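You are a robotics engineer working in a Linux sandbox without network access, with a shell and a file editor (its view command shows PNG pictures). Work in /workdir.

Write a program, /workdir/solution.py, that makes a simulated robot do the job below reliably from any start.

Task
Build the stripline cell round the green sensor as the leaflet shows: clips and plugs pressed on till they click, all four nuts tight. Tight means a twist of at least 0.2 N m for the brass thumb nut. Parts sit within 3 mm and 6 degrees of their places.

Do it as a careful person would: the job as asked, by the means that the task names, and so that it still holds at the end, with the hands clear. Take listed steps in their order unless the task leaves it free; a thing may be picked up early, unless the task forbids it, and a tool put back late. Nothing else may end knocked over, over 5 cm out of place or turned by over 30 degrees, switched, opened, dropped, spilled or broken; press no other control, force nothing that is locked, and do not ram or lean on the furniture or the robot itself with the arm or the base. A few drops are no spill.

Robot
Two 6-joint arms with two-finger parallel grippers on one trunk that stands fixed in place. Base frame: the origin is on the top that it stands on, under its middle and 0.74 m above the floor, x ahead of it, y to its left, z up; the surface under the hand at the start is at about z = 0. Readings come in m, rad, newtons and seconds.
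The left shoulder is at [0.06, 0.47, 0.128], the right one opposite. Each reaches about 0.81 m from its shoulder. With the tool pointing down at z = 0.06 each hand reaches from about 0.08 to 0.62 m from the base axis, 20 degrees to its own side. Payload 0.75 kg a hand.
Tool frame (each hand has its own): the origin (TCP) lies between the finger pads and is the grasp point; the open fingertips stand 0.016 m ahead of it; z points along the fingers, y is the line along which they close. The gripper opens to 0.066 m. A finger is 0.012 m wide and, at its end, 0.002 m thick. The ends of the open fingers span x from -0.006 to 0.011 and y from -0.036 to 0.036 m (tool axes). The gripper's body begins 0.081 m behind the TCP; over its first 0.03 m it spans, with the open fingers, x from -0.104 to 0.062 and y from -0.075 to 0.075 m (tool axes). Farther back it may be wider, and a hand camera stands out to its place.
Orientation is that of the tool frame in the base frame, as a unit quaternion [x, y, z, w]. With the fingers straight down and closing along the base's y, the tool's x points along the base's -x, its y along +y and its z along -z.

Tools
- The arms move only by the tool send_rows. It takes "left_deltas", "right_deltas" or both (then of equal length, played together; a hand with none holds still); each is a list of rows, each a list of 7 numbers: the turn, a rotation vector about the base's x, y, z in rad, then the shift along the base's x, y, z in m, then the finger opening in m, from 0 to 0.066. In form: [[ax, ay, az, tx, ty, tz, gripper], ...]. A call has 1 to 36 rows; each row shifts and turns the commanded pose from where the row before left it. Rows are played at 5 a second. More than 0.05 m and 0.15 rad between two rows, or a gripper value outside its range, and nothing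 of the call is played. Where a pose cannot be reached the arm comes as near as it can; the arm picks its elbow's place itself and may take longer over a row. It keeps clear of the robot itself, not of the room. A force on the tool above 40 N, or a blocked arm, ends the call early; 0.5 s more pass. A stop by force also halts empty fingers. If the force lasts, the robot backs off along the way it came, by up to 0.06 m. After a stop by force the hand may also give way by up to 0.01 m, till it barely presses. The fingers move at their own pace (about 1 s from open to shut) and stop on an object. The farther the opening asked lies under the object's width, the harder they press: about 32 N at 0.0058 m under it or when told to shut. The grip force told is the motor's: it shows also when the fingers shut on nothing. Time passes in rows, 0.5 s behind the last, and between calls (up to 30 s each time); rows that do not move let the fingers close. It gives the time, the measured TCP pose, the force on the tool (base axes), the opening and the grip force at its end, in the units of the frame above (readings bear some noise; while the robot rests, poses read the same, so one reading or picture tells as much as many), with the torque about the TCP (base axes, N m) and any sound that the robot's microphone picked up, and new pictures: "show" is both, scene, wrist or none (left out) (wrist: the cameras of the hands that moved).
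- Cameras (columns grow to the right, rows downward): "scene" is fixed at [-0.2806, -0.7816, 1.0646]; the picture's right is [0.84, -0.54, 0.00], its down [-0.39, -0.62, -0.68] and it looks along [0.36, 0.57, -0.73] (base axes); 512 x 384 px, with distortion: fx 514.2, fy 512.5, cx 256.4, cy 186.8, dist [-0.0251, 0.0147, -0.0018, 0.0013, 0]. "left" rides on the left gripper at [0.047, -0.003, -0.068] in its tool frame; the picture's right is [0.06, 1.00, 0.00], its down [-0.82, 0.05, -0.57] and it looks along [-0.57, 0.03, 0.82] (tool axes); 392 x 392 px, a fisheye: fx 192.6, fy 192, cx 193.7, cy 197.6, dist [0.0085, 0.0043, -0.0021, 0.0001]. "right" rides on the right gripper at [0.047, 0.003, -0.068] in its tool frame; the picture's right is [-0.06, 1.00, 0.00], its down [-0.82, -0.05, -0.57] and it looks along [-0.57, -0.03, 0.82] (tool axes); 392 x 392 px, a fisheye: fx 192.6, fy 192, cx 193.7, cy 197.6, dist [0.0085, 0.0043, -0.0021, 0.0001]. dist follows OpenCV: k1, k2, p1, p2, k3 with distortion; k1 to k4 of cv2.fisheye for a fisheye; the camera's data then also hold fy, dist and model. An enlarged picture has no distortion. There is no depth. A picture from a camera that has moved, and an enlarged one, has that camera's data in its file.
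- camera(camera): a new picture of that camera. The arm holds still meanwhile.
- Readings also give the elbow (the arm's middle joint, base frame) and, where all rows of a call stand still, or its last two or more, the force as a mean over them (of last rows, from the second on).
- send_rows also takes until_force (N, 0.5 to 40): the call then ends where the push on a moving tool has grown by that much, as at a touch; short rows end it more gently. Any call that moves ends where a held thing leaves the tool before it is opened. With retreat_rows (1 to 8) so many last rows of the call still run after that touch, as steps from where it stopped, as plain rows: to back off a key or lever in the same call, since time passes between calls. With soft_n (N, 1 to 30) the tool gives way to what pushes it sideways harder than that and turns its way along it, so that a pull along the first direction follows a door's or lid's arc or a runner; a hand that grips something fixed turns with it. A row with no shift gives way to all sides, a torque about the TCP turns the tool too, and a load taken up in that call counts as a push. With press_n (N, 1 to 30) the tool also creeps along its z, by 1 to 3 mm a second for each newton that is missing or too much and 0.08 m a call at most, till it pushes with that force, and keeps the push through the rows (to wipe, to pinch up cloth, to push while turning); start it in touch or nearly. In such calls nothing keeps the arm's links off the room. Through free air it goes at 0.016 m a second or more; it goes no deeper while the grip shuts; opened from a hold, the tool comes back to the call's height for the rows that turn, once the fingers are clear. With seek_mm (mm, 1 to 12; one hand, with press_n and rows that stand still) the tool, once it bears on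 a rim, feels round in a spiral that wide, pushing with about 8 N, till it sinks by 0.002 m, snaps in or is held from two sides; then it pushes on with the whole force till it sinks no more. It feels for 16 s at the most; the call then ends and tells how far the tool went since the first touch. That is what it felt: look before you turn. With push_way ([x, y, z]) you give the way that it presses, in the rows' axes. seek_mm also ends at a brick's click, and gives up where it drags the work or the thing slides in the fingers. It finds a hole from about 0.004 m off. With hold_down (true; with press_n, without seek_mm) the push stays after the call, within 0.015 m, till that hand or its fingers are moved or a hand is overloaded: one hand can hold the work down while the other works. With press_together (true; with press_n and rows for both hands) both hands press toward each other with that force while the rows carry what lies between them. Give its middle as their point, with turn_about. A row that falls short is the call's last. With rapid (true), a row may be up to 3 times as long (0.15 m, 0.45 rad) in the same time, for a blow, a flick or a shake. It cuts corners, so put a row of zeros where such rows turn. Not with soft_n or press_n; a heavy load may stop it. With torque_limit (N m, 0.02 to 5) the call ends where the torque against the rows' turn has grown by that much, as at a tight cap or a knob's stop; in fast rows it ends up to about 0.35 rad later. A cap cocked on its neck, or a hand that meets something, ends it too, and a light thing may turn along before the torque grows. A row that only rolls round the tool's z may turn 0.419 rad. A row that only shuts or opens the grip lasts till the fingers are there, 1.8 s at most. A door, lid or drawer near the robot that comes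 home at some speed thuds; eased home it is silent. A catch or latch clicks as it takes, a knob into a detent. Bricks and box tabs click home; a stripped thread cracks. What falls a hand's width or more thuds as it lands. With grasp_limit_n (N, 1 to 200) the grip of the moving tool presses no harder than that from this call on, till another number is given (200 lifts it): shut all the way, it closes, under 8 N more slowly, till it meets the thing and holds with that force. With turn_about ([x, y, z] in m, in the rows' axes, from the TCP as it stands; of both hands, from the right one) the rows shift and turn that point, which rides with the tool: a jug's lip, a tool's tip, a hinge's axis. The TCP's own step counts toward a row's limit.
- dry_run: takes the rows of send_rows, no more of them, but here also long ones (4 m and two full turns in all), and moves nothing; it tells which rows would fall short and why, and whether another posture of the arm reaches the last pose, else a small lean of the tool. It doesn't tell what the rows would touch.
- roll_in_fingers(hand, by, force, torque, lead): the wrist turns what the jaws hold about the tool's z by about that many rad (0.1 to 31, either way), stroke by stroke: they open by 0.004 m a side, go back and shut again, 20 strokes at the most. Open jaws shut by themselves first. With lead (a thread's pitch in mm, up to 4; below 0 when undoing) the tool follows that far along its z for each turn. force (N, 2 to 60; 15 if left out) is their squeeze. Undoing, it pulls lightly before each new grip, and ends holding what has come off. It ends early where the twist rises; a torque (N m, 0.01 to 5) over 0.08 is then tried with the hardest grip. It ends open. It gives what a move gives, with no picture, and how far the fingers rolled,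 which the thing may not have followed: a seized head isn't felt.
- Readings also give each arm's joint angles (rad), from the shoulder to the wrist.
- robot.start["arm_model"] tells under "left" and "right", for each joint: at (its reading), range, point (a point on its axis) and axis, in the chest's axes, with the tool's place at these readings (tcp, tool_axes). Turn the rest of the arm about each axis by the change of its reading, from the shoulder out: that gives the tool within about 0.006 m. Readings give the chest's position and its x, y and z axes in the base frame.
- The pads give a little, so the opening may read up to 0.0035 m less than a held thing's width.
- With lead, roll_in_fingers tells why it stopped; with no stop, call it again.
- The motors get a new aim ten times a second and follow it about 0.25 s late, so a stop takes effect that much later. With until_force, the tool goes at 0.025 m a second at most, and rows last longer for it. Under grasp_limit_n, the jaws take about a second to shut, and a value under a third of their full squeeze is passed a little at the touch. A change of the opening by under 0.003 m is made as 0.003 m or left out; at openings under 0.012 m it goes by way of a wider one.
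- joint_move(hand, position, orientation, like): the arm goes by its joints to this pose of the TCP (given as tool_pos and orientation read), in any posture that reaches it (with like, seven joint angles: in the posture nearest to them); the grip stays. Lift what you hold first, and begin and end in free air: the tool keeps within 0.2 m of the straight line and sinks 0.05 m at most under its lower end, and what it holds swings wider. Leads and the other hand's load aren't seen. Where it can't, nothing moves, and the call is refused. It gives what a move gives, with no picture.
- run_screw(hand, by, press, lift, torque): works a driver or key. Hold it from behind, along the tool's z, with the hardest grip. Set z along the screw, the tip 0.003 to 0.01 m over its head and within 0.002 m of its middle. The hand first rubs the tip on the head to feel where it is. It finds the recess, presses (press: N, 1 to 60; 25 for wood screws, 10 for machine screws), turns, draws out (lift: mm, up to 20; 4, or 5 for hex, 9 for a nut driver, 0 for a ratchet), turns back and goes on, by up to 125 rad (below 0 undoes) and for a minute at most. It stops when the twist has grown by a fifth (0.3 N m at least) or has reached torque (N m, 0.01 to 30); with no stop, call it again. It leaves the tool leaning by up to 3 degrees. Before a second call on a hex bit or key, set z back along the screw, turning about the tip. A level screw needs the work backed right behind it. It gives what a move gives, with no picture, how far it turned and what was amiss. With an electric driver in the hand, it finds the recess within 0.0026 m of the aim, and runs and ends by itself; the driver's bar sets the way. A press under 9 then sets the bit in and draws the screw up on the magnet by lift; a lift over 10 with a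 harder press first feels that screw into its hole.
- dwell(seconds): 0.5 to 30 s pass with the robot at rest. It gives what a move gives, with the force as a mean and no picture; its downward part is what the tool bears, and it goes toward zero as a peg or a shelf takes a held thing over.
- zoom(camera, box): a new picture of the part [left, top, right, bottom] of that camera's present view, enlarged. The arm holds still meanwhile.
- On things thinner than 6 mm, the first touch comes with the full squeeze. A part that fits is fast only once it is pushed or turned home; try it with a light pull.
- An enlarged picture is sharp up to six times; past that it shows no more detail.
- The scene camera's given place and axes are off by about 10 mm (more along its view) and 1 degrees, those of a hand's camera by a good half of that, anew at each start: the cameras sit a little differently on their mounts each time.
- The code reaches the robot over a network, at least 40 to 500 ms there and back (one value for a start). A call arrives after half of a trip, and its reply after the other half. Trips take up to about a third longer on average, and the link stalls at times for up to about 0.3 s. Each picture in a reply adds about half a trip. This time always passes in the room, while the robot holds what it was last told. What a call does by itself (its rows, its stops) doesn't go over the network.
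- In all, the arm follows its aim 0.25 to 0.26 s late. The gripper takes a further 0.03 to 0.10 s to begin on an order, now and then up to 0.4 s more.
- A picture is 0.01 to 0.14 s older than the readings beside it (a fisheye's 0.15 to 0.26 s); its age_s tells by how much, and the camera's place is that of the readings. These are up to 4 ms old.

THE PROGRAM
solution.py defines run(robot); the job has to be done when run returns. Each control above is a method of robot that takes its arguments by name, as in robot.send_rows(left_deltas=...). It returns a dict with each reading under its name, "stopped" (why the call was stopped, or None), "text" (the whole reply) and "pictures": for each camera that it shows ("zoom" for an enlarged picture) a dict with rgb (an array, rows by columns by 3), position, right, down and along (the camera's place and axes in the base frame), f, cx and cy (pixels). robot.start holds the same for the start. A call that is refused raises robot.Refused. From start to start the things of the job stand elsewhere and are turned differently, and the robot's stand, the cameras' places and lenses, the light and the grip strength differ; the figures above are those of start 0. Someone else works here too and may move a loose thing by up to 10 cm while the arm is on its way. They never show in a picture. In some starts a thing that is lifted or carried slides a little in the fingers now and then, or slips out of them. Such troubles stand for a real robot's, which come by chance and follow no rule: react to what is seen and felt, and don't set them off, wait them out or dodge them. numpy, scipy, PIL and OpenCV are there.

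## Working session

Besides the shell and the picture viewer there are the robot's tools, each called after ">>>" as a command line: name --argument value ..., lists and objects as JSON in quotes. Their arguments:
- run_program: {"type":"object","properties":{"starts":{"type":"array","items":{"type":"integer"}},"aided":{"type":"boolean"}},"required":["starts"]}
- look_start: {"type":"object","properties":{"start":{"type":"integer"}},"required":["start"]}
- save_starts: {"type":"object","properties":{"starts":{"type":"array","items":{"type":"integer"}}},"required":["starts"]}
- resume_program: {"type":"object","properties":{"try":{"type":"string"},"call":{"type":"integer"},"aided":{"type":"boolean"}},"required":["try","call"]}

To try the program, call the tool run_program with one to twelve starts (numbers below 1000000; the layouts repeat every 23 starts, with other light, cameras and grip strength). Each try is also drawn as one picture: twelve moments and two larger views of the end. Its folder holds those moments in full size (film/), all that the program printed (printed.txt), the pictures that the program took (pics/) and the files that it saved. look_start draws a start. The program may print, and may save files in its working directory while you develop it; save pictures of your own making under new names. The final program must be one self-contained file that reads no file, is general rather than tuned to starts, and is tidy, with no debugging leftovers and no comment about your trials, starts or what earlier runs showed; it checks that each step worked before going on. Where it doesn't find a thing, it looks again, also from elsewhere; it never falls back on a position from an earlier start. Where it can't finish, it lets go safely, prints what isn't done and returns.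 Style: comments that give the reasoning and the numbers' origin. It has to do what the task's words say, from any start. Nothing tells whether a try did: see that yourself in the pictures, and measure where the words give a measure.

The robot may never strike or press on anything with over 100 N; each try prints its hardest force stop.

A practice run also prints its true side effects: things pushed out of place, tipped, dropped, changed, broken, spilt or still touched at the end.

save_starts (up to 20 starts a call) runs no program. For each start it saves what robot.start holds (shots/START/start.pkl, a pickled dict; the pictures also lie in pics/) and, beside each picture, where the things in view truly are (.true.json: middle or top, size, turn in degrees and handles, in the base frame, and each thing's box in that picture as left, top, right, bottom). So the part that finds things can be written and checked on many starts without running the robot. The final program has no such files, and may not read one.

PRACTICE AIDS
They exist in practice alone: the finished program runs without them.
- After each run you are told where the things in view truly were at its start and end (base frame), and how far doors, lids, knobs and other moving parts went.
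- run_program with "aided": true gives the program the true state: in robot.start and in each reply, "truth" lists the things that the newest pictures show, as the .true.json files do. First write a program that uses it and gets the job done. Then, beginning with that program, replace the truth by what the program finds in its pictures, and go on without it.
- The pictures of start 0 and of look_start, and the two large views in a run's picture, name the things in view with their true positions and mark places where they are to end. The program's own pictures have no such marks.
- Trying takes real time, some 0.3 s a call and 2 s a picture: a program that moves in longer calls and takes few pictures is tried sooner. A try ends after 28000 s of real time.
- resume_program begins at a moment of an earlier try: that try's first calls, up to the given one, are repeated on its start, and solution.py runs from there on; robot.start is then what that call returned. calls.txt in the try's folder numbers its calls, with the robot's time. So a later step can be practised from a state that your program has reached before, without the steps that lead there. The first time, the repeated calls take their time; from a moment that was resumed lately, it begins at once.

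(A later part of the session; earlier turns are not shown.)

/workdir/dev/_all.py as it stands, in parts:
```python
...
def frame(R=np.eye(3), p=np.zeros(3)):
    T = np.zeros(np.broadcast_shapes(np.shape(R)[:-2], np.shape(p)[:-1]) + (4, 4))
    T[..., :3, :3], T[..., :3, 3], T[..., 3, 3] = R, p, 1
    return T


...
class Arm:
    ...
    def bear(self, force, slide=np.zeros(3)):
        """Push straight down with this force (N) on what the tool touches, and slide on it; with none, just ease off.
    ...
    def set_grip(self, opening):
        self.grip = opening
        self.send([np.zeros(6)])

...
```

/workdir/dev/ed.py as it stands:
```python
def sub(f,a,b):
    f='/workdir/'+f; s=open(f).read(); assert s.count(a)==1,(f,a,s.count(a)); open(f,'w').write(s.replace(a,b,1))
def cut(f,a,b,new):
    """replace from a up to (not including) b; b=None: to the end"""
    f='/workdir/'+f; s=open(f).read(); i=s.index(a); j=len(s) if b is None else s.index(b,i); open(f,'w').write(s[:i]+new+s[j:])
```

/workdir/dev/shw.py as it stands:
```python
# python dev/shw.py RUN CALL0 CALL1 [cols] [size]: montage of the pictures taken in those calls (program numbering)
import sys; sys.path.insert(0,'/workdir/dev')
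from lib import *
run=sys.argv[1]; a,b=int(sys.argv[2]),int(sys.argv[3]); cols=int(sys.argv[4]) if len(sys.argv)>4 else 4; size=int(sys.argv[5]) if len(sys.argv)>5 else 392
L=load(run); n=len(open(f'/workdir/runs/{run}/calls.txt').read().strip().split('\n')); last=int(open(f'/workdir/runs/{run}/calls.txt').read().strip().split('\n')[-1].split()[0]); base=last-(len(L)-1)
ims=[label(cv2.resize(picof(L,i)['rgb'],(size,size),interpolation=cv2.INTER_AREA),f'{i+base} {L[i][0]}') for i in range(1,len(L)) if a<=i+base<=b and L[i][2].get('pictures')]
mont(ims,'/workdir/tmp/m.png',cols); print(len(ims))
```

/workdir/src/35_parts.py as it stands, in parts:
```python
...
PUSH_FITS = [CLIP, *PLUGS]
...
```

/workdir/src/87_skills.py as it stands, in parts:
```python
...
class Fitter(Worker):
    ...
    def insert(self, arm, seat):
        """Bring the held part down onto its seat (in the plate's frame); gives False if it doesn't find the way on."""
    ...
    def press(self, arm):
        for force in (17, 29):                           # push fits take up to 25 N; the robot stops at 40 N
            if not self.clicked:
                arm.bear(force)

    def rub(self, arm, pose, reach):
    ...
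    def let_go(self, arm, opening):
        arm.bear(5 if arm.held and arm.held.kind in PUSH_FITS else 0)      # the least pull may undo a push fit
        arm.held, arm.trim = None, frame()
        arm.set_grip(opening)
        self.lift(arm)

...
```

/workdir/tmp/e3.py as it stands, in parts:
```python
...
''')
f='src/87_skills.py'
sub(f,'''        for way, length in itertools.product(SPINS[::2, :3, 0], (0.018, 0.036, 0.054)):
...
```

```bash
cd /workdir && cat src/85_job.py
```

```text
# ---------------------------------------------------------------------------------------------
# The job

class Worker:
    """Both arms at the bench: getting about and looking."""
    PLATE_SPOTS = np.array([(x, y, 0) for y in (0.03, 0.1, -0.04) for x in (0, -0.08, 0.08)])      # to look for it at

    def __init__(self, robot):
        self.robot = robot
        self.arms = [Arm(robot, side) for side in ("left", "right")]
        self.plate = Body(PLATE, flat(0.25, 0, PLATE_TOP))      # straight ahead, until it has been seen
        self.calibration = Calibration(self.arms, self.plate)
        self.bench = Bench(self.plate)
        self.parked = set()
        self.last_spot = self.plate.at                   # where a part was last handled, missed or lost

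    def travel(self, arm, goal, but=(), rest=1):
        """Bring the tool to `goal` through free air, with the other arm out of the way."""
        for other in self.arms:
            if other is not arm:
                self.park(other)
        self.parked.discard(arm)
        self.go(arm, goal, but, rest)

    def go(self, arm, goal, but=(), rest=1):
        load = apply(arm.held.pose, arm.held.kind.points) if arm.held else np.zeros((0, 3))
        arm.trim = frame()
        for _ in range(2):
            path = route(arm, goal, self.bench.relief(but), load)
            if path is None:
                break
            arm.follow(path, rest)
            if norm(gap(goal, arm.pose) / np.repeat([0.03, 0.25], 3)) < 1:
                return
        arm.shunned.append(goal)
        raise Trouble(f"the {arm.side} arm can't get where it is sent")

    def park(self, arm):
        """Wait before the arm's own foot, high over all parts and out of the other arm's way."""
        if arm not in self.parked:
            self.go(arm, frame(pointing(0), [0.38, arm.sign * 0.44, 0.24]), rest=0)
            self.parked.add(arm)

    def look_from(self, arm, tool):
        """A view from this tool pose, or None if the arm can't get there."""
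        if arm.room(arm.solve(tool)) < 0:
            return None
        try:
            self.travel(arm, tool)
        except Trouble:
            return None
        return arm.look()

    def calibrate(self, arm):
        """Learn the arm's errors, and the plate's place, from views of the plate in five unlike postures."""
        def sight(spot, distance, yaw, lean):
            axes = pointing(arm.sign * yaw * DEG, np.array([arm.sign * lean[0], lean[1], 0]) * DEG)
            view = self.look_from(arm, arm.gaze(apply(self.plate.pose, spot * [1, arm.sign, 1]), distance, axes))
            found = view and sight_plate(view, [self.plate], [])
            if found:
                views.append((view, inverse(self.plate.pose) @ found[0] @ inverse(view.mount)))
                self.calibration.add(arm, view.q, *found)
                self.calibration.solve()
                self.bench.set_easel(self.plate.pose @ flat(0.29, 0, -PLATE_TOP))      # behind it, till it is seen
            return found
        views = []
        if not any(sight(spot, 0.28, 0, (0, 0)) for spot in self.PLATE_SPOTS):
            raise Trouble("the base plate is nowhere to be seen")
        for y, yaw, lean in ((0.02, -50, (-20, 0)), (0.03, 60, (-10, 15)), (0.05, 0, (-10, -25)), (0.05, -110, (0, 0))):
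            sight(np.array([0, y, 0]), 0.22, yaw, lean)
        return views

    def find_plate(self, arm):
        """Look for the plate from high above, in case it has been pushed far."""
        for spot in apply(self.plate.pose, self.PLATE_SPOTS * [1, arm.sign, 1]):
            view = self.look_from(arm, arm.gaze(spot, 0.3, pointing(0)))
            found = view and sight_plate(view, self.bench.cell, arm.load(view.tool))
            if found:
                return self.bench.move_plate(view.camera @ inverse(found[0]) @ self.plate.pose)

    def follow_plate(self, arm, view):
        """The plate stands loose, and work on it may push it by some millimetres: fit its place to this view."""
        fits, prior = [], certainty(8 * MM, 8 * MM, 0.7 * MM, 0.002, 0.002, 0.04)
        for reach in (3, 8, 24):
            twin = copy.copy(view)
            fits.append((fit_camera(twin, self.bench.cell, arm.load(view.tool), prior, reach)[1], twin.camera))
        trust, camera = max(fits, key=lambda fit: fit[0])
        if trust < 0.4:
            self.find_plate(arm)
            raise Trouble("the base plate is not where it was")
        self.bench.move_plate(view.camera @ inverse(camera) @ self.plate.pose)

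    def get_bearings(self):
        """Find the plate and the easel; gives the views that this took."""
        views = []
        for view, tool in [pair for arm in self.arms[::-1] for pair in self.calibrate(arm)]:
            view.tool = self.plate.pose @ tool
            views.append(view)
        foot = find_leaflet(views, self.plate)
        if foot is None:
            raise Trouble("the easel is not to be seen, so it could not be kept clear of")
        self.bench.set_easel(foot)
        return views

    def survey(self, yaw=0):
        """Views of the whole bench, from near the easel to behind the arms' feet."""
        front, views = self.bench.easel[0].at[0], []
        for arm in sorted(self.arms, key=lambda arm: arm in self.parked):
            for x, y, z, lean in ((0.2, 0.1, 0.21, 25), (0.15, 0.2, 0.2, 20), (0.3, 0.3, 0.22, 0),
                                  (front - 0.15, 0.12, 0.21, -5), (front - 0.11, 0.3, 0.2, 0)):
                views.append(self.look_from(arm, frame(pointing(arm.sign * yaw, Y * lean * DEG), [x, arm.sign * y, z])))
        return [view for view in views if view]

    def views_of(self, spot, distance):
        """Views of this spot, one after another, with the fingers hiding another side of it in each."""
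        arm = self.arms[bool(spot[1] < 0)]
        inward = unit((arm.chain.shoulder - spot) * [1, 1, 0])
        for side, lean, yaw in ((0, 0, 0), (70, 20, 110), (-70, 20, -110), (0, 25, 60), (180, 20, -60),
                                (30, 35, 0), (-30, 35, 0)):
            axes = pointing(yaw * DEG, np.cross(Z, about(Z, side * DEG) @ inward) * lean * DEG)
            view = self.look_from(arm, arm.gaze(spot, distance, axes))
            if view:
                yield arm, view

    def look_round(self, spot):
        return [view for _, view in itertools.islice(self.views_of(spot * [1, 1, 0], 0.25), 3)]

    def examine(self, arm, part, view=None):
        """The part as it lies now, from close above it; None if it isn't there."""
        kind, others = part.kind, self.bench.bodies([part])
        view, self.last_spot = view or arm.look(), part.middle
        if not kind.large:
            view = arm.zoom(view, part.middle + (1.2 * part.radius + 6 * MM) * AROUND)
        seen = max((settle([view], part, others, reach * MM) for reach in (2.5, 6)), key=lambda fit: fit.trust)
        if not kind.large:                               # it may have been nudged, or lie otherwise than it seemed
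            within = (0.4 * part.radius + 6 * MM) * view.scale(part.middle)
            near = norm(view.grid - view.project(part.middle), axis=-1) < within
            for level in (part.bottom, 0) if 7 * MM < part.bottom < 0.025 else (part.bottom,):
                rival = best_fit([view], guesses(view, kind, kind.rests, near, view.covered([]), [], level), others)
                if rival and rival.trust > max(seen.trust + 0.03, 0.45) and not self.bench.buried(rival):
                    seen = rival
        if seen.trust < 0.3:
            return None
        return by_its_slots(view, seen) if kind is SENSOR else seen

    def take_stock(self):
        """Find the parts, and map what else lies on the bench."""
        self.bench.list_parts(self.get_bearings() + self.survey())

    def search(self, views, kind, supports):
        """Go to what these views show of this kind, till a close look bears it out; gives whether one did."""
        for part in itertools.islice(self.bench.finds(views, kind, kind.rests, supports, 2), 6):
            for arm, view in itertools.islice(self.views_of(part.middle, 0.3 if kind.large else 0.19), 1):
                seen = self.examine(arm, part, view)
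                if seen and not self.bench.buried(seen) and (kind.colour != GREY or stands_out(view, seen)):
                    self.bench.loose.append(seen)
                    self.bench.map_floor(views)
                    return True
            self.bench.phantoms.append(part)
        return False

    def fell_home(self, views, kind):
        """Whether these views show a part of this kind on an open seat; it may have slipped just above it."""
        for seat in self.bench.open_seats(kind):
            part = self.bench.seated(kind, seat)
            seen = self.bench.borne_out(witnesses(views, part, self.bench.bodies()), part, 0.55)
            if seen:
                self.bench.loose.append(seen)
                return True
        return False

    def hunt(self, kind, spot):
        """Look for a part of this kind: round the spot where it may have got to, then all over from two sides."""
        bench, views, grey = self.bench, [], kind.colour == GREY
        for look in (lambda: self.look_round(spot), self.survey, lambda: self.survey(70 * DEG)):
            views += look()
            if self.search(views, kind, ()):
                return
            if not grey and (self.fell_home(views, kind) or self.search(views, kind, bench.supports())):
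                return
        # Grey on the grey plate is hard to make out and easy to imagine, so it is looked for last.
        if grey and self.search(views, kind, bench.supports()):
            return
        bench.phantoms.clear()                           # a close look may have erred, or it passed for something else
        bench.list_parts(views)
        if not bench.lying(kind):
            raise Trouble(f"no {kind.name} is to be seen")
```

```bash
cd /workdir && sed -n '905,925p' runs/061_start202/calls.txt | cut -c1-330; grep -n -i -B3 -A12 "Trouble" runs/061_start202/trace.txt | cut -c1-220 | sed -n 1,70p
```

```text
905 1584.2 s send_rows
906 1591.8 s send_rows
907 1592.0 s camera
908 1592.5 s zoom
909 1593.9 s zoom
910 1596.0 s send_rows
911 1597.1 s send_rows
912 1598.3 s send_rows
913 1599.7 s send_rows
914 1601.7 s send_rows
915 1603.8 s send_rows
916 1605.0 s send_rows
917 1606.4 s send_rows
918 1608.6 s send_rows
919 1608.9 s camera
920 1609.3 s zoom
921 1613.0 s send_rows
922 1620.5 s send_rows
923 1621.5 s joint_move
924 1621.7 s camera
925 1623.5 s send_rows
28-[98]   seen insulator l [ 0.8 -0.   1.3  0.1 -0. ] 0.51 U 13.28
29-[98] CP insulator1 215 431
30-[101]   seen insulator l NONE
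31:Trouble: the insulator is no longer where it was
32:[101] TROUBLE above
33-[103] CP insulator1 226 442
34-[128]   seen insulator l [ 0.3  0.2  0.2  0.2 -0.2] 0.77 U 2.09
35-[128] hunt insulator [([0.042, 0.298, 0.019], 'U', 0.77)]
36-[131]   seen insulator l [-0.3 -0.4 -0.5 -0.1 -0. ] 0.79 U 1.61
37-[131] take insulator l direct 2.05 30 30 [0.042, 0.297, 0.019]
38-[142]   held [-0.4  0.3  0.5 -0.1] [0.65, 0.65, 0.65] w 18.3
39-[143]   plate [0.4 0.2 0. ] [0.75 0.75 0.75] trim [ 0.   0.2 -0.2 -0.1  0.   0. ] 0.0
40-[145]     at [ 0.1 -0.9 46.7] [0.2 0.4 8.6]
41-[146]     bear 7 [-0.9  1.4 -6.9] [-0.9  0.9 39.7] [-0.4 -3.5  3.8]
42-[147]     at [-0.4  0.4 28.6] [ 0.1 -1.2  3.3]
43-[148]     at [-0.7  0.3 17. ] [-0.7 -1.4  2.9]
44-[149]     at [-0.6 -0.1  1. ] [-1.1  4.1 11.6]
--
157-[379]   seen nut r [-0.7 -0.2  1.1  0.3  1.1] 0.65 U 2.57
158-[379] take nut r direct 0.07 0 0 [0.362, -0.255, 0.011]
159-[386]     stopped in row 5 (right hand): the held thing left the tool; the commanded pose is now the measured one
160:Trouble: the right arm stopped: stopped in row 5 (right hand): the held thing left the tool; the commanded pose is now the measured one
161:[386] TROUBLE above
162-[388] CP nut0 696 1074
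163-[397] resync command go r [-1.  2.  7. -1. -1. -0.] moved [ 0.  0. -0.  0. -0.  0.]
164-[399]   seen nut r [ 1.9 -0.2 -0.6 -0.9 -5. ] 0.64 U -4.76
165-[399] hunt nut [([0.289, -0.411, 0.01], 'U', 0.69), ([0.269, -0.36, 0.01], 'U', 0.68), ([0.196, -0.395, 0.009], 'U', 0.67), ([0.409, -0.256, 0.005], 'U', 0.64)]
166-[402]   seen nut r [-2.   0.3  0.6  1.   5.9] 0.57 U -3.36
167-[402] take nut r direct 0.07 0 0 [0.408, -0.256, 0.005]
168-[409]   held [-0.4  0.3  0.6 -0.1] [0.57, 0.57, 0.57] w 24.3
169-[410]   plate [0.1 0.1 0. ] [0.76 0.76 0.76] trim [-0.3 -0.2 -0.8 -0.3  0.1 -0. ] 0.57
170-[412]     at [ 0.1  0.2 10.1] [0.  2.4 3.1]
171-[413]     bear 7 [-0.4 -0.4 -6.7] [-0.4 -0.3  3.4] [-1.4 -0.8  1.2]
172-[418]   seen nut r [ 0.5  0.9 -4.8  0.2 -0.3] 0.57 U 88.61
173-[418] CP nut1 750 1135
--
240-[913]     at [1.1 0.2 6.8] [-3.3 -2.6  7.2]
241-[914]     bear 17 [ 0.7 -0.5 -4.6] [ 1.5 -0.5  2.1] [ 2.9  2.4 17.2]
242-[915]     heard: snap | stopped in row 7 (right hand): the force on the tool passed its limit at 48 N (the readings are from after the stop); the commanded pose is now the measured one
243:Trouble: the right arm stopped: stopped in row 7 (right hand): the force on the tool passed its limit at 48 N (the readings are from after the stop); the commanded pose is now the measured one
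244:[915] TROUBLE above
245-[917] CP red0 1606 2811
246-[920]   held [ 0.8 -0.2 -0.6 -0.2] [0.7, 0.7, 0.7] w 15.6
247-[921]     stopped in row 8 (right hand): the held thing left the tool; the commanded pose is now the measured one
248-[923] resync command go r [-2.  0.  6. -1.  0.  0.] moved [-0.  0.  0.  0.  0.  0.]
249-[924]   plate [  1.5 -13.9   1.2] [0.1  0.13 0.15] trim [0. 0. 0. 0. 0. 0.] 0.72
250:Trouble: the base plate is not where it was
251:[924] TROUBLE above
252-[925] CP red0 1624 2843
253-[935]   seen red plug r NONE
254-[938]   seen red plug r NONE
255-[938] hunt red plug [([0.192, -0.173, 0.04], 'U', 0.66)]
256-[943]   seen red plug r [ 0.2  0.3  0.5  4.6 -0.6] 0.83 U 20.95
257-[947]     bear 17 [ 2.7  0.4 -0.6]  [ 2.1  1.5 19.6]
258-[948]     bear 29 [ 1.6  1.3 -0.7]  [-0.5  1.  30.1]
259:Trouble: the red plug does not click
260:[950] TROUBLE above
261-[957]   seen red plug r [ 0.6  1.  -0.5  0.2  6.8] 0.83 U 19.93
262-[961]     bear 17 [-0.9  0.7 -0. ]  [-1.3 -0.6 22.9]
263-[962]     bear 29 [-0.9  0.  -0.3]  [ 0.9  3.4 39.5]
264:Trouble: the red plug does not click
265:[964] TROUBLE above
266-[971]   seen red plug r [ 0.8  1.2  0.4 -3.5  1.4] 0.83 U 20.87
267-[975]     bear 17 [-0.7 -1.  -0.2]  [-1.9 -3.8 22.7]
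268-[976]     bear 29 [-0.2 -0.7 -0.3]  [-0.6 -0.4 37.7]
269:Trouble: the red plug does not click
270:[978] TROUBLE above
271-[985]   seen red plug r [-0.1  0.3 -2.7 -0.4  0.2] 0.84 U 17.97
272-[989]     bear 17 [ 0.3 -0.2 -0. ]  [ 0.   0.6 21.7]
273-[990]     bear 29 [ 0.2 -0.2  0.1]  [ 1.   0.2 33.1]
```

```bash
cd /workdir && cat runs/0[45]*/trace.txt runs/06*/trace.txt 2>/dev/null | grep -o "heard: [a-z, ]*" | sort | uniq -c; echo; cat runs/05*/trace.txt runs/06*/trace.txt | grep -c "bear 17"; cat runs/05*/trace.txt runs/06*/trace.txt | grep -c "bear 29"; grep -H "passed its limit" runs/0[456]*/trace.txt | cut -c1-170; echo; grep -h "bear 29" runs/05*/trace.txt runs/06*/trace.txt | cut -c1-100 | head -70
```

```text
      2 heard: pop
    144 heard: snap
      1 heard: snap 
     19 heard: thud
      4 heard: thud 

139
44
runs/052_start24/trace.txt:[217]     stopped in row 7 (left hand): the force on the tool passed its limit at 40 N (the readings are from after the stop); the commanded po
runs/052_start24/trace.txt:Trouble: the left arm stopped: stopped in row 7 (left hand): the force on the tool passed its limit at 40 N (the readings are from after the st
runs/053_start71/trace.txt:[445]     stopped in row 12 (left hand): the force on the tool passed its limit at 42 N (the readings are from after the stop); the commanded p
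runs/053_start71/trace.txt:[491]     stopped in row 5 (left hand): the force on the tool passed its limit at 40 N (the readings are from after the stop); the commanded po
runs/053_start71/trace.txt:[823]     stopped in row 7 (left hand): the force on the tool passed its limit at 40 N (the readings are from after the stop); the commanded po
runs/053_start79/trace.txt:[526]     the left forearm leant on something, up to 5 N | stopped in row 9 (left hand): the force on the tool passed its limit at 51 N (the re
runs/053_start79/trace.txt:[527]     stopped in row 3 (left hand): the force on the tool passed its limit at 49 N (the readings are from after the stop); the commanded po
runs/053_start79/trace.txt:[528]     stopped in row 3 (left hand): the force on the tool passed its limit at 46 N (the readings are from after the stop); the commanded po
runs/053_start79/trace.txt:[529]     stopped in row 3 (left hand): the force on the tool passed its limit at 49 N (the readings are from after the stop); the commanded po
runs/053_start79/trace.txt:[530]     stopped in row 3 (left hand): the force on the tool passed its limit at 49 N (the readings are from after the stop); the commanded po
runs/053_start79/trace.txt:[531]     stopped in row 3 (left hand): the force on the tool passed its limit at 48 N (the readings are from after the stop); the commanded po
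runs/053_start79/trace.txt:[532]     stopped in row 3 (left hand): the force on the tool passed its limit at 48 N (the readings are from after the stop); the commanded po
runs/053_start79/trace.txt:[533]     stopped in row 3 (left hand): the force on the tool passed its limit at 50 N (the readings are from after the stop); the commanded po
runs/053_start79/trace.txt:[534]     stopped in row 3 (left hand): the force on the tool passed its limit at 60 N (the readings are from after the stop); the commanded po
runs/053_start79/trace.txt:[535]     stopped in row 3 (left hand): the force on the tool passed its limit at 50 N (the readings are from after the stop); the commanded po
runs/053_start79/trace.txt:[536]     stopped in row 3 (left hand): the force on the tool passed its limit at 48 N (the readings are from after the stop); the commanded po
runs/053_start79/trace.txt:[575]     stopped in row 5 (left hand): the force on the tool passed its limit at 42 N (the readings are from after the stop); the commanded po
runs/053_start79/trace.txt:[576]     stopped in row 3 (left hand): the force on the tool passed its limit at 48 N (the readings are from after the stop); the commanded po
runs/053_start79/trace.txt:[577]     stopped in row 3 (left hand): the force on the tool passed its limit at 44 N (the readings are from after the stop); the commanded po
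runs/053_start79/trace.txt:[578]     stopped in row 3 (left hand): the force on the tool passed its limit at 58 N (the readings are from after the stop); the commanded po
runs/053_start79/trace.txt:[579]     stopped in row 3 (left hand): the force on the tool passed its limit at 56 N (the readings are from after the stop); the commanded po
runs/053_start79/trace.txt:[580]     stopped in row 3 (left hand): the force on the tool passed its limit at 59 N (the readings are from after the stop); the commanded po
runs/053_start79/trace.txt:[581]     stopped in row 3 (left hand): the force on the tool passed its limit at 62 N (the readings are from after the stop); the commanded po
runs/053_start79/trace.txt:[582]     stopped in row 3 (left hand): the force on the tool passed its limit at 68 N (the readings are from after the stop); the commanded po
runs/053_start79/trace.txt:[583]     stopped in row 3 (left hand): the force on the tool passed its limit at 48 N (the readings are from after the stop); the commanded po
runs/053_start79/trace.txt:[584]     stopped in row 3 (left hand): the force on the tool passed its limit at 60 N (the readings are from after the stop); the commanded po
runs/053_start79/trace.txt:[585]     stopped in row 3 (left hand): the force on the tool passed its limit at 61 N (the readings are from after the stop); the commanded po
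runs/053_start79/trace.txt:[586]     stopped in row 5 (left hand): the force on the tool passed its limit at 59 N (the readings are from after the stop); the commanded po
runs/053_start79/trace.txt:[587]     stopped in row 3 (left hand): the force on the tool passed its limit at 46 N (the readings are from after the stop); the commanded po
runs/053_start79/trace.txt:[588]     stopped in row 3 (left hand): the force on the tool passed its limit at 56 N (the readings are from after the stop); the commanded po
runs/053_start79/trace.txt:[589]     stopped in row 3 (left hand): the force on the tool passed its limit at 48 N (the readings are from after the stop); the commanded po
runs/053_start79/trace.txt:[590]     stopped in row 6 (left hand): the force on the tool passed its limit at 42 N (the readings are from after the stop); the commanded po
runs/053_start79/trace.txt:[591]     stopped in row 4 (left hand): the force on the tool passed its limit at 46 N (the readings are from after the stop); the commanded po
runs/053_start79/trace.txt:[592]     stopped in row 4 (left hand): the force on the tool passed its limit at 67 N (the readings are from after the stop); the commanded po
runs/053_start79/trace.txt:[593]     stopped in row 3 (left hand): the force on the tool passed its limit at 49 N (the readings are from after the stop); the commanded po
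runs/053_start79/trace.txt:[594]     stopped in row 5 (left hand): the force on the tool passed its limit at 52 N (the readings are from after the stop); the commanded po
runs/053_start79/trace.txt:[595]     stopped in row 4 (left hand): the force on the tool passed its limit at 53 N (the readings are from after the stop); the commanded po
runs/053_start79/trace.txt:[596]     stopped in row 3 (left hand): the force on the tool passed its limit at 47 N (the readings are from after the stop); the commanded po
runs/053_start79/trace.txt:[597]     stopped in row 4 (left hand): the force on the tool passed its limit at 44 N (the readings are from after the stop); the commanded po
runs/053_start79/trace.txt:[598]     stopped in row 4 (left hand): the force on the tool passed its limit at 45 N (the readings are from after the stop); the commanded po
runs/053_start79/trace.txt:[599]     stopped in row 3 (left hand): the force on the tool passed its limit at 50 N (the readings are from after the stop); the commanded po
runs/053_start79/trace.txt:[600]     stopped in row 3 (left hand): the force on the tool passed its limit at 49 N (the readings are from after the stop); the commanded po
runs/053_start79/trace.txt:[601]     stopped in row 3 (left hand): the force on the tool passed its limit at 48 N (the readings are from after the stop); the commanded po
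runs/053_start79/trace.txt:[602]     stopped in row 3 (left hand): the force on the tool passed its limit at 46 N (the readings are from after the stop); the commanded po
runs/053_start79/trace.txt:[603]     stopped in row 3 (left hand): the force on the tool passed its limit at 50 N (the readings are from after the stop); the commanded po
runs/053_start79/trace.txt:[604]     stopped in row 3 (left hand): the force on the tool passed its limit at 49 N (the readings are from after the stop); the commanded po
runs/053_start79/trace.txt:[605]     stopped in row 3 (left hand): the force on the tool passed its limit at 50 N (the readings are from after the stop); the commanded po
runs/053_start79/trace.txt:[645]     stopped in row 5 (left hand): the force on the tool passed its limit at 40 N (the readings are from after the stop); the commanded po
runs/053_start79/trace.txt:[646]     stopped in row 5 (left hand): the force on the tool passed its limit at 59 N (the readings are from after the stop); the commanded po
runs/053_start79/trace.txt:[647]     stopped in row 3 (left hand): the force on the tool passed its limit at 48 N (the readings are from after the stop); the commanded po
runs/053_start79/trace.txt:[648]     stopped in row 3 (left hand): the force on the tool passed its limit at 49 N (the readings are from after the stop); the commanded po
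runs/053_start79/trace.txt:[649]     stopped in row 3 (left hand): the force on the tool passed its limit at 48 N (the readings are from after the stop); the commanded po
runs/053_start79/trace.txt:[650]     stopped in row 3 (left hand): the force on the tool passed its limit at 58 N (the readings are from after the stop); the commanded po
runs/053_start79/trace.txt:[651]     stopped in row 3 (left hand): the force on the tool passed its limit at 49 N (the readings are from after the stop); the commanded po
runs/053_start79/trace.txt:[652]     stopped in row 3 (left hand): the force on the tool passed its limit at 62 N (the readings are from after the stop); the commanded po
runs/053_start79/trace.txt:[653]     stopped in row 3 (left hand): the force on the tool passed its limit at 56 N (the readings are from after the stop); the commanded po
runs/053_start79/trace.txt:[654]     stopped in row 5 (left hand): the force on the tool passed its limit at 43 N (the readings are from after the stop); the commanded po
runs/053_start79/trace.txt:[655]     stopped in row 4 (left hand): the force on the tool passed its limit at 45 N (the readings are from after the stop); the commanded po
runs/053_start79/trace.txt:[656]     stopped in row 3 (left hand): the force on the tool passed its limit at 40 N (the readings are from after the stop); the commanded po
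runs/053_start79/trace.txt:[657]     stopped in row 3 (left hand): the force on the tool passed its limit at 44 N (the readings are from after the stop); the commanded po
runs/053_start79/trace.txt:[658]     stopped in row 3 (left hand): the force on the tool passed its limit at 50 N (the readings are from after the stop); the commanded po
runs/053_start79/trace.txt:[660]     stopped in row 3 (left hand): the force on the tool passed its limit at 50 N (the readings are from after the stop); the commanded po
runs/053_start79/trace.txt:[662]     the left wrist leant on something, up to 12 N | hardest press of base, trunk or arm so far: 43 N | stopped in row 3 (left hand): the 
runs/053_start79/trace.txt:[663]     hardest press of base, trunk or arm so far: 43 N | stopped in row 4 (left hand): the force on the tool passed its limit at 58 N (the 
runs/053_start79/trace.txt:[664]     hardest press of base, trunk or arm so far: 43 N | stopped in row 3 (left hand): the force on the tool passed its limit at 48 N (the 
runs/053_start79/trace.txt:[665]     hardest press of base, trunk or arm so far: 43 N | stopped in row 3 (left hand): the force on the tool passed its limit at 56 N (the 
runs/053_start79/trace.txt:[666]     hardest press of base, trunk or arm so far: 43 N | stopped in row 3 (left hand): the force on the tool passed its limit at 48 N (the 
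runs/053_start79/trace.txt:[667]     hardest press of base, trunk or arm so far: 43 N | stopped in row 3 (left hand): the force on the tool passed its limit at 54 N (the 
runs/053_start79/trace.txt:[674]     the left wrist leant on something, up to 15 N | hardest press of base, trunk or arm so far: 58 N | stopped in row 4 (left hand): the 
runs/053_start79/trace.txt:[675]     hardest press of base, trunk or arm so far: 58 N | stopped in row 3 (left hand): the force on the tool passed its limit at 50 N (the 
runs/053_start79/trace.txt:[676]     hardest press of base, trunk or arm so far: 58 N | stopped in row 3 (left hand): the force on the tool passed its limit at 40 N (the 
runs/053_start79/trace.txt:[677]     hardest press of base, trunk or arm so far: 58 N | stopped in row 3 (left hand): the force on the tool passed its limit at 67 N (the 
runs/053_start79/trace.txt:[678]     hardest press of base, trunk or arm so far: 58 N | stopped in row 3 (left hand): the force on the tool passed its limit at 49 N (the 
runs/053_start79/trace.txt:[679]     hardest press of base, trunk or arm so far: 58 N | stopped in row 3 (left hand): the force on the tool passed its limit at 57 N (the 
runs/053_start79/trace.txt:[680]     the left wrist leant on something, up to 47 N | hardest press of base, trunk or arm so far: 58 N | stopped in row 3 (left hand): the 
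runs/053_start79/trace.txt:[682]     the left wrist leant on something, up to 44 N | hardest press of base, trunk or arm so far: 58 N | stopped in row 3 (left hand): the 
runs/053_start79/trace.txt:[683]     the left wrist leant on something, up to 40 N | hardest press of base, trunk or arm so far: 58 N | stopped in row 3 (left hand): the 
runs/053_start79/trace.txt:[686]     the left wrist leant on something, up to 44 N | hardest press of base, trunk or arm so far: 58 N | stopped in row 4 (left hand): the 
runs/053_start79/trace.txt:Trouble: the left arm stopped: stopped in row 4 (left hand): the force on the tool passed its limit at 46 N (the readings are from after the st
runs/053_start79/trace.txt:[688]     the left wrist leant on something, up to 33 N | hardest press of base, trunk or arm so far: 58 N | stopped in row 3 (left hand): the 
runs/053_start79/trace.txt:Trouble: the left arm stopped: stopped in row 3 (left hand): the force on the tool passed its limit at 40 N (the readings are from after the st
runs/053_start81/trace.txt:[182]     stopped in row 8 (left hand): the force on the tool passed its limit at 40 N (the readings are from after the stop); the commanded po
runs/053_start81/trace.txt:Trouble: the left arm stopped: stopped in row 8 (left hand): the force on the tool passed its limit at 40 N (the readings are from after the st
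runs/056_start93/trace.txt:[74]     stopped in row 5 (right hand): the force on the tool passed its limit at 49 N (the readings are from after the stop); the commanded po
runs/056_start93/trace.txt:Trouble: the right arm stopped: stopped in row 5 (right hand): the force on the tool passed its limit at 49 N (the readings are from after the 
runs/056_start93/trace.txt:[82]     stopped in row 6 (right hand): the force on the tool passed its limit at 42 N (the readings are from after the stop); the commanded po
runs/056_start93/trace.txt:Trouble: the right arm stopped: stopped in row 6 (right hand): the force on the tool passed its limit at 42 N (the readings are from after the 
runs/056_start93/trace.txt:[90]     stopped in row 5 (right hand): the force on the tool passed its limit at 40 N (the readings are from after the stop); the commanded po
runs/056_start93/trace.txt:Trouble: the right arm stopped: stopped in row 5 (right hand): the force on the tool passed its limit at 40 N (the readings are from after the 
runs/056_start93/trace.txt:[98]     stopped in row 6 (right hand): the force on the tool passed its limit at 41 N (the readings are from after the stop); the commanded po
runs/056_start93/trace.txt:Trouble: the right arm stopped: stopped in row 6 (right hand): the force on the tool passed its limit at 41 N (the readings are from after the 
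runs/056_start93/trace.txt:[112]     stopped in row 6 (right hand): the force on the tool passed its limit at 44 N (the readings are from after the stop); the commanded p
runs/056_start93/trace.txt:Trouble: the right arm stopped: stopped in row 6 (right hand): the force on the tool passed its limit at 44 N (the readings are from after the 
runs/056_start93/trace.txt:[122]     stopped in row 3 (right hand): the force on the tool passed its limit at 42 N (the readings are from after the stop); the commanded p
runs/056_start93/trace.txt:Trouble: the right arm stopped: stopped in row 3 (right hand): the force on the tool passed its limit at 42 N (the readings are from after the 
runs/056_start93/trace.txt:[136]     stopped in row 6 (right hand): the force on the tool passed its limit at 40 N (the readings are from after the stop); the commanded p
runs/056_start93/trace.txt:Trouble: the right arm stopped: stopped in row 6 (right hand): the force on the tool passed its limit at 40 N (the readings are from after the 
runs/056_start93/trace.txt:[144]     stopped in row 5 (right hand): the force on the tool passed its limit at 44 N (the readings are from after the stop); the commanded p
runs/056_start93/trace.txt:Trouble: the right arm stopped: stopped in row 5 (right hand): the force on the tool passed its limit at 44 N (the readings are from after the 
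runs/061_start105/trace.txt:[189]     stopped in row 2 (left hand): the force on the tool passed its limit at 43 N (the readings are from after the stop); the commanded p
runs/061_start105/trace.txt:Trouble: the left arm stopped: stopped in row 2 (left hand): the force on the tool passed its limit at 43 N (the readings are from after the s
runs/061_start202/trace.txt:[915]     heard: snap | stopped in row 7 (right hand): the force on the tool passed its limit at 48 N (the readings are from after the stop); 
runs/061_start202/trace.txt:Trouble: the right arm stopped: stopped in row 7 (right hand): the force on the tool passed its limit at 48 N (the readings are from after the
runs/061_start202/trace.txt:[1018]     stopped in row 8 (right hand): the force on the tool passed its limit at 42 N (the readings are from after the stop); the commanded
runs/061_start202/trace.txt:Trouble: the right arm stopped: stopped in row 8 (right hand): the force on the tool passed its limit at 42 N (the readings are from after the

[216]     bear 29 [-0.5  0.2 -1.3] [-0.2  1.  -0. ] [  1.4 -17.2  27.4]
[196]     bear 29 [ 0.2 -0.1 -1.2] [-0.1  1.6  0.4] [-1.1  2.9 21.3]
[208]     bear 29 [-0.5  0.5 -0.8] [-1.9  2.3  0.9] [ 2.4 -5.3 22. ]
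[885]     bear 29 [ 0.1  0.4 -5.9] [ 0.7  0.5 -1.5] [-0.3  1.9 30.6]
[200]     bear 29 [-0.6  0.8 -1.4] [-0.4  2.  -0. ] [-2.2  2.7 23.2]
[216]     bear 29 [ 0.1 -0.1 -1.1]  [ 2.7  2.7 31.7]
[159]     bear 29 [ 0.   0.1 -1.2] [ 0.5 -0.   0.8] [ 2.2 -4.3 32.2]
[178]     bear 29 [ 0.2  0.4 -1.6] [0.8 1.6 0.7] [ 1.2 -2.9 25.3]
[764]     bear 29 [-0.2  0.1 -2.2] [-1.   0.7 -0.5] [ 5.  -4.3 25.4]
[247]     bear 29 [-0.   0.2 -1.4] [ 0.3  0.3 -1.1] [ 3.1  7.4 33.4]
[852]     bear 29 [-0.   0.7 -4.9] [-0.6  1.4 -0.2] [ 3.3 -4.2 24.6]
[187]     bear 29 [-1.1  0.6 -1.2] [-1.5  0.9  0.1] [  8.4 -23.8  26.6]
[169]     bear 29 [-0.1  0.1 -0.8] [-0.2 -0.4  0.8] [ 3.3 -5.4 35.4]
[203]     bear 29 [ 0.3 -0.  -0.4] [-0.1  0.6 -0.6] [ 0.  -0.1 36.8]
[208]     bear 29 [-0.1 -0.  -1.1] [-0.3  0.4  0.4] [ 3.6 -5.5 33.9]
[223]     bear 29 [-0.6  0.1 -0.7]  [-0.3 -1.2 33.5]
[273]     bear 29 [ 0.1  1.  -2.2] [ 0.3  2.6 -0.9] [  5.6 -16.   26.3]
[185]     bear 29 [ 0.4  0.1 -1.1] [0.2 1.9 0. ] [-3.6  4.3 21.9]
[803]     bear 29 [ 0.   0.3 -2.1] [-0.2  0.4 -0.9] [-3.7  3.6 32.7]
[172]     bear 29 [ 0.1  0.1 -0.1] [-0.3 -0.2  0.1] [-3.8  6.9 27.9]
[220]     bear 29 [-0.1  0.8 -1.6] [-0.5  2.6  0.7] [  5.8 -16.7  26.9]
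[892]     bear 29 [-0.8  0.8 -4.5] [ 0.   0.8 -0.5] [ 2.   2.7 27.7]
[251]     bear 29 [ 0.2  0.1 -0.8] [1.1 0.5 0.8] [ 1.4 -2.4 32. ]
[270]     bear 29 [-0.1 -0.  -1.8] [-0.4  1.2  0.3] [ 1.9 -6.1 26.2]
[210]     bear 29 [ 0.   0.4 -1.1] [ 0.3 -0.3  0.7] [ 1.8 -3.8 35.8]
[396]     bear 29 [-0.4  0.6 -1.3] [-1.5  2.2  0.5] [  3.7 -16.2  24.8]
[197]     bear 29 [ 0.2 -0.1 -1.2] [0.3 1.2 0.7] [  4.8 -11.9  26.6]
[262]     bear 29 [-0.1 -0.  -0. ] [ 1.2 -0.9  1.4] [-1.1 -6.7 38.9]
[305]     bear 29 [-0.1 -0.2 -1. ] [-0.3 -0.3 -0.3] [-0.5 -2.2 28.8]
[322]     bear 29 [ 0.3 -0.5 -0.6]  [ 2.1  0.4 31.6]
[1103]     bear 29 [-0.1 -0.8 -4.2] [-0.5 -2.4 -1.1] [ 2.3  5.2 28.4]
[975]     bear 29 [-0.4 -0.5 -3.5] [-0.5 -2.1 -0.7] [ 0.  -0.1 34.1]
[887]     bear 29 [-0.6  0.6 -3.2] [-2.6  1.3 -0.2] [ 5.3 -0.3 24.3]
[268]     bear 29 [-0.2 -0.2 -0.7] [0.4 1.8 0.7] [ 2.1 -1.1 28. ]
[193]     bear 29 [-0.1 -0.1 -0.9] [-0.2 -0.4 -0.1] [ 1.7 -7.4 31.1]
[215]     bear 29 [-0.4  2.1 -2.7] [-1.5  3.  -0.8] [  3.5 -14.8  21.9]
[948]     bear 29 [ 1.6  1.3 -0.7]  [-0.5  1.  30.1]
[962]     bear 29 [-0.9  0.  -0.3]  [ 0.9  3.4 39.5]
[976]     bear 29 [-0.2 -0.7 -0.3]  [-0.6 -0.4 37.7]
[990]     bear 29 [ 0.2 -0.2  0.1]  [ 1.   0.2 33.1]
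[1004]     bear 29 [ 0.1 -0.   0. ]  [-0.6 -1.8 36. ]
[1030]     bear 29 [ 0.2 -0.1  0. ]  [-0.2 -1.5 39.1]
[1044]     bear 29 [ 0.1 -0.1  0. ]  [ 0.7 -0.3 37.5]
[864]     bear 29 [-0.   0.1 -5.5] [ 0.1  1.2 -1.3] [-2.3  1.8 28.4]
```

```bash
cd /workdir && grep -n "CP strip0" runs/061_start110/trace.txt | head -1; sed -n '/CP strip0/,$p' runs/061_start110/trace.txt | cut -c1-200 | head -90
```

```text
49:[172] CP strip0 313 587
[172] CP strip0 313 587
[175]   seen strip l [ 0.1 -1.2  1.4  1.7  3.6] 0.76 U 12.52
[175] take strip l direct 0.33 2 0 [0.407, 0.128, 0.016]
[182]     heard: thud | stopped in row 17 (left hand): the held thing left the tool; the commanded pose is now the measured one
[182]   plate [0. 0. 0.] [0 0 0] trim [0. 0. 0. 0. 0. 0.] 0.73
Trouble: the left arm stopped: stopped in row 17 (left hand): the held thing left the tool; the commanded pose is now the measured one
[182] TROUBLE above
[184] CP strip0 338 607
[194]   seen strip r [-0.2 -0.5 -1.6  0.8 -0.4] 0.76 U 10.27
[194] hunt strip [([0.215, -0.021, 0.023], 'U', 0.76)]
[196]   seen strip r [ 0.1  1.9  1.1 -1.4 -9.4] 0.73 U 14.82
Trouble: the strip lies where it can't be taken
[196] TROUBLE above
[198] CP strip0 377 638
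[200]   seen strip r [ 1.5 -1.5 -3.1  2.5  6.5] 0.71 U 8.35
[210] sweep strip r [0.216, -0.021, 0.021] [-0.6  17.99] 2.1 20 [-0.3 -0.2 -5.1]
Trouble: the strip lay where it couldn't be taken
[210] TROUBLE above
[212] CP strip0 400 660
[221]   seen strip r [-0.2 -0.7 -1.9  0.3 -0.5] 0.77 U 10.51
[221] hunt strip [([0.215, -0.019, 0.023], 'U', 0.77)]
[223]   seen strip r [  0.4   1.5   0.8  -1.2 -11.3] 0.71 U 15.46
Trouble: the strip lies where it can't be taken
[223] TROUBLE above
[225] CP strip0 433 687
[227]   seen strip r [ 0.3  0.6 -0.6  1.4  9.4] 0.77 U 11.36
[229]   seen strip r [ 1.8 -4.9 -2.4  0.8 -1.2] 0.69 U 8.57
[231]   seen strip r [-2.1  4.4 -1.2  1.1 -2.7] 0.72 U 7.45
[244] sweep strip r [0.215, -0.018, 0.02] [ 1.35 13.63] 1.85 19 [-0.6 -1.3 -4.9]
Trouble: the strip lay where it couldn't be taken
[244] TROUBLE above
[246] CP strip0 469 721
[255]   seen strip r [-0.3 -0.5 -1.9 -0.2 -0.8] 0.76 U 11.34
[255] hunt strip [([0.215, -0.017, 0.023], 'U', 0.76)]
[257]   seen strip r [ 0.6  0.7  1.  -0.4 -6.1] 0.75 U 14.19
[257] take strip r direct 3.18 22 10 [0.215, -0.016, 0.024]
Trouble: the fingers did not get the strip
[263] TROUBLE above
[265] CP strip0 510 761
[274]   seen strip r [-0.1  0.3 -1.7 -0.2 -0.7] 0.76 U 11.42
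[274] hunt strip [([0.215, -0.014, 0.023], 'U', 0.76)]
[276] resync command go r [ 1.  2.  4.  0. -1.  0.] moved [ 1. -0. -1. -0. -0.  0.]
[277]   seen strip r [ 0.2 -0.5  0.9  0.5 -3. ] 0.76 U 13.17
[277] take strip r direct 3.2 25 10 [0.215, -0.015, 0.024]
[287]     heard: thud | stopped in row 10 (right hand): the held thing left the tool; the commanded pose is now the measured one
[287]   plate [0. 0. 0.] [0 0 0] trim [0. 0. 0. 0. 0. 0.] 0.73
Trouble: the right arm stopped: stopped in row 10 (right hand): the held thing left the tool; the commanded pose is now the measured one
[287] TROUBLE above
[289] CP strip0 562 811
[291] resync command go r [-1.  3.  8. -1. -1.  1.] moved [ 0.  0. -0.  0. -0. -0.]
[299]   seen strip r [-0.1  0.1 -1.1 -0.2 -0.4] 0.72 U 11.31
[299] hunt strip [([0.215, -0.006, 0.023], 'U', 0.72)]
[302]   seen strip l [ 0.1 -0.1  0.  -0.1 -7.5] 0.75 U 13.91
[302] take strip l direct 3.12 21 10 [0.215, -0.006, 0.023]
Trouble: the fingers did not get the strip
[310] TROUBLE above
[313] CP strip0 618 863
[323]   seen strip r [-1.1  0.5 -1.7 -0.3 -0.5] 0.76 U 10.96
[323] hunt strip [([0.214, -0.01, 0.023], 'U', 0.76)]
[325]   seen strip r [ 0.8 -1.2  1.2  0.5 -3.5] 0.76 U 13.14
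[325] take strip r direct 3.18 25 10 [0.215, -0.012, 0.024]
Trouble: the fingers did not get the strip
[332] TROUBLE above
[334] CP strip0 668 904
[343]   seen strip r [ 0.   0.2 -1.5 -0.2 -0.7] 0.76 U 10.42
[343] hunt strip [([0.216, -0.009, 0.023], 'U', 0.76)]
[346] resync command go l [-0. -5. 20.  1. -0. -1.] moved [ 0. -0. -0. -0. -0.  0.]
[347]   seen strip l [  0.1   0.4   3.    0.5 -10.2] 0.77 U 17.69
Trouble: the strip lies where it can't be taken
[347] TROUBLE above
Not done: strip, clip, pillar, roof, nut, blue plug, red plug
```

```bash
cd /workdir && cat > tmp/e1.py <<'EOF'
import sys; sys.path.insert(0,'dev')
from ed import *
sub('src/87_skills.py','''        for force in (17, 29):                           # push fits take up to 25 N; the robot stops at 40 N
            if not self.clicked:
                arm.bear(force)
''','''        """Press ever harder till it clicks: push fits take up to 25 N, and the robot stops at 40 N."""
        for force in (17, 23, 29):
            try:
                if not self.clicked:
                    arm.bear(force)
            except Trouble:
                if not self.clicked:                     # else it was the jolt of the click that stopped the arm
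                    raise
''')
sub('src/87_skills.py','''        arm.bear(5 if arm.held and arm.held.kind in PUSH_FITS else 0)      # the least pull may undo a push fit
        arm.held, arm.trim = None, frame()
        arm.set_grip(opening)
''','''        force = 5 if arm.held and arm.held.kind in PUSH_FITS else 0      # the least pull may undo a push fit
        arm.held = None
        arm.bear(force)
        arm.trim = frame()
        arm.set_grip(opening)
''')
EOF
python tmp/e1.py; python dev/shw.py 061_start110 184 263 6 300; grep -n "STRIP\b" src/35_parts.py | head; sed -n '/^STRIP/,/^$/p' src/35_parts.py | head -30
```

```text
19
83:STRIP = Kind("strip", "copper", [Slab("copper", STRIP_OUTLINE * MM, 0, 2 * MM)] + [hole(3.4, 2, x, y) for x, y in PINS],
97:STEPS = [SENSOR, INSULATOR, STRIP, CLIP, PILLAR, ROOF, NUT, *PLUGS]       # the leaflet's order
STRIP_OUTLINE = np.array([(10, -100), (24, -60), (24, 60), (10, 100), (-10, 100), (-24, 60), (-24, -60), (-10, -100)])
SENSOR = Kind("sensor", "green", [block("green", (-18, 18), (-28, 28), (0, 18), bevel=2)],
              36, 12, ANY_WAY + [ON_END], [(0, 0, 0)], 5)
INSULATOR = Kind("insulator", "grey", tube(10, 34, 3.25),
                 20, 22, [UPRIGHT, LYING], [(x, y, 0) for x, y in PINS], PIN_H)
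STRIP = Kind("strip", "copper", [Slab("copper", STRIP_OUTLINE * MM, 0, 2 * MM)] + [hole(3.4, 2, x, y) for x, y in PINS],
             48, 1.5, [UPRIGHT], [(0, 0, 34)], PIN_H - 34)
CLIP = Kind("clip", "black", [rod("black", 8, 0, 15, bevel=2), hole(3.1, 0)],
            16, 8.5, ANY_WAY, [(x, y, 36) for x, y in PINS], PIN_H - 36, 1.5)
PILLAR = Kind("pillar", "grey", tube(9, 72, 3.4),
              18, 58, [UPRIGHT, LYING], [(x, y, 0) for x, y in STUDS], STUD_H)
ROOF = Kind("roof", "black", [block("grey", (-70, 70), (-100, 100), (0, 3)),
                              block("black", (-8.5, 8.5), (-24.5, 24.5), (3, 27), bevel=2)]
            + [hole(3.5, 3, x, y) for x, y in STUDS], 17, 14, [UPRIGHT], [(0, 0, 72)], STUD_H - 72)
NUT = Kind("nut", "brass", [rod("brass", 12.75, 6, 17), rod("brass", 8, 0, 6), hole(3.3, 0), hole(3.3, 17)],
           25.5, 11, ANY_WAY, [(x, y, 75) for x, y in STUDS], STUD_H - 75, 6.5)
BLUE_PLUG, RED_PLUG = plug("blue", 40, JACK_Y), plug("red", 30, -JACK_Y)
PLUGS = [BLUE_PLUG, RED_PLUG]
PUSH_FITS = [CLIP, *PLUGS]
STEPS = [SENSOR, INSULATOR, STRIP, CLIP, PILLAR, ROOF, NUT, *PLUGS]       # the leaflet's order
# This grey block is no part of the cell, but unless it is known it can be taken for pillars on their sides.
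HOLDER = Kind("holder", "grey", [block("grey", (-18, 18), (-45, 45), (0, 12))]
              + [hole(3.7, 12, 0, s * 25) for s in SIGNS], 36, 0, [UPRIGHT], [(0, 0, 0)], 0)
PEG = [rod("grey", 3, 0, 28)]                            # what a pillar stands on in its rack
```

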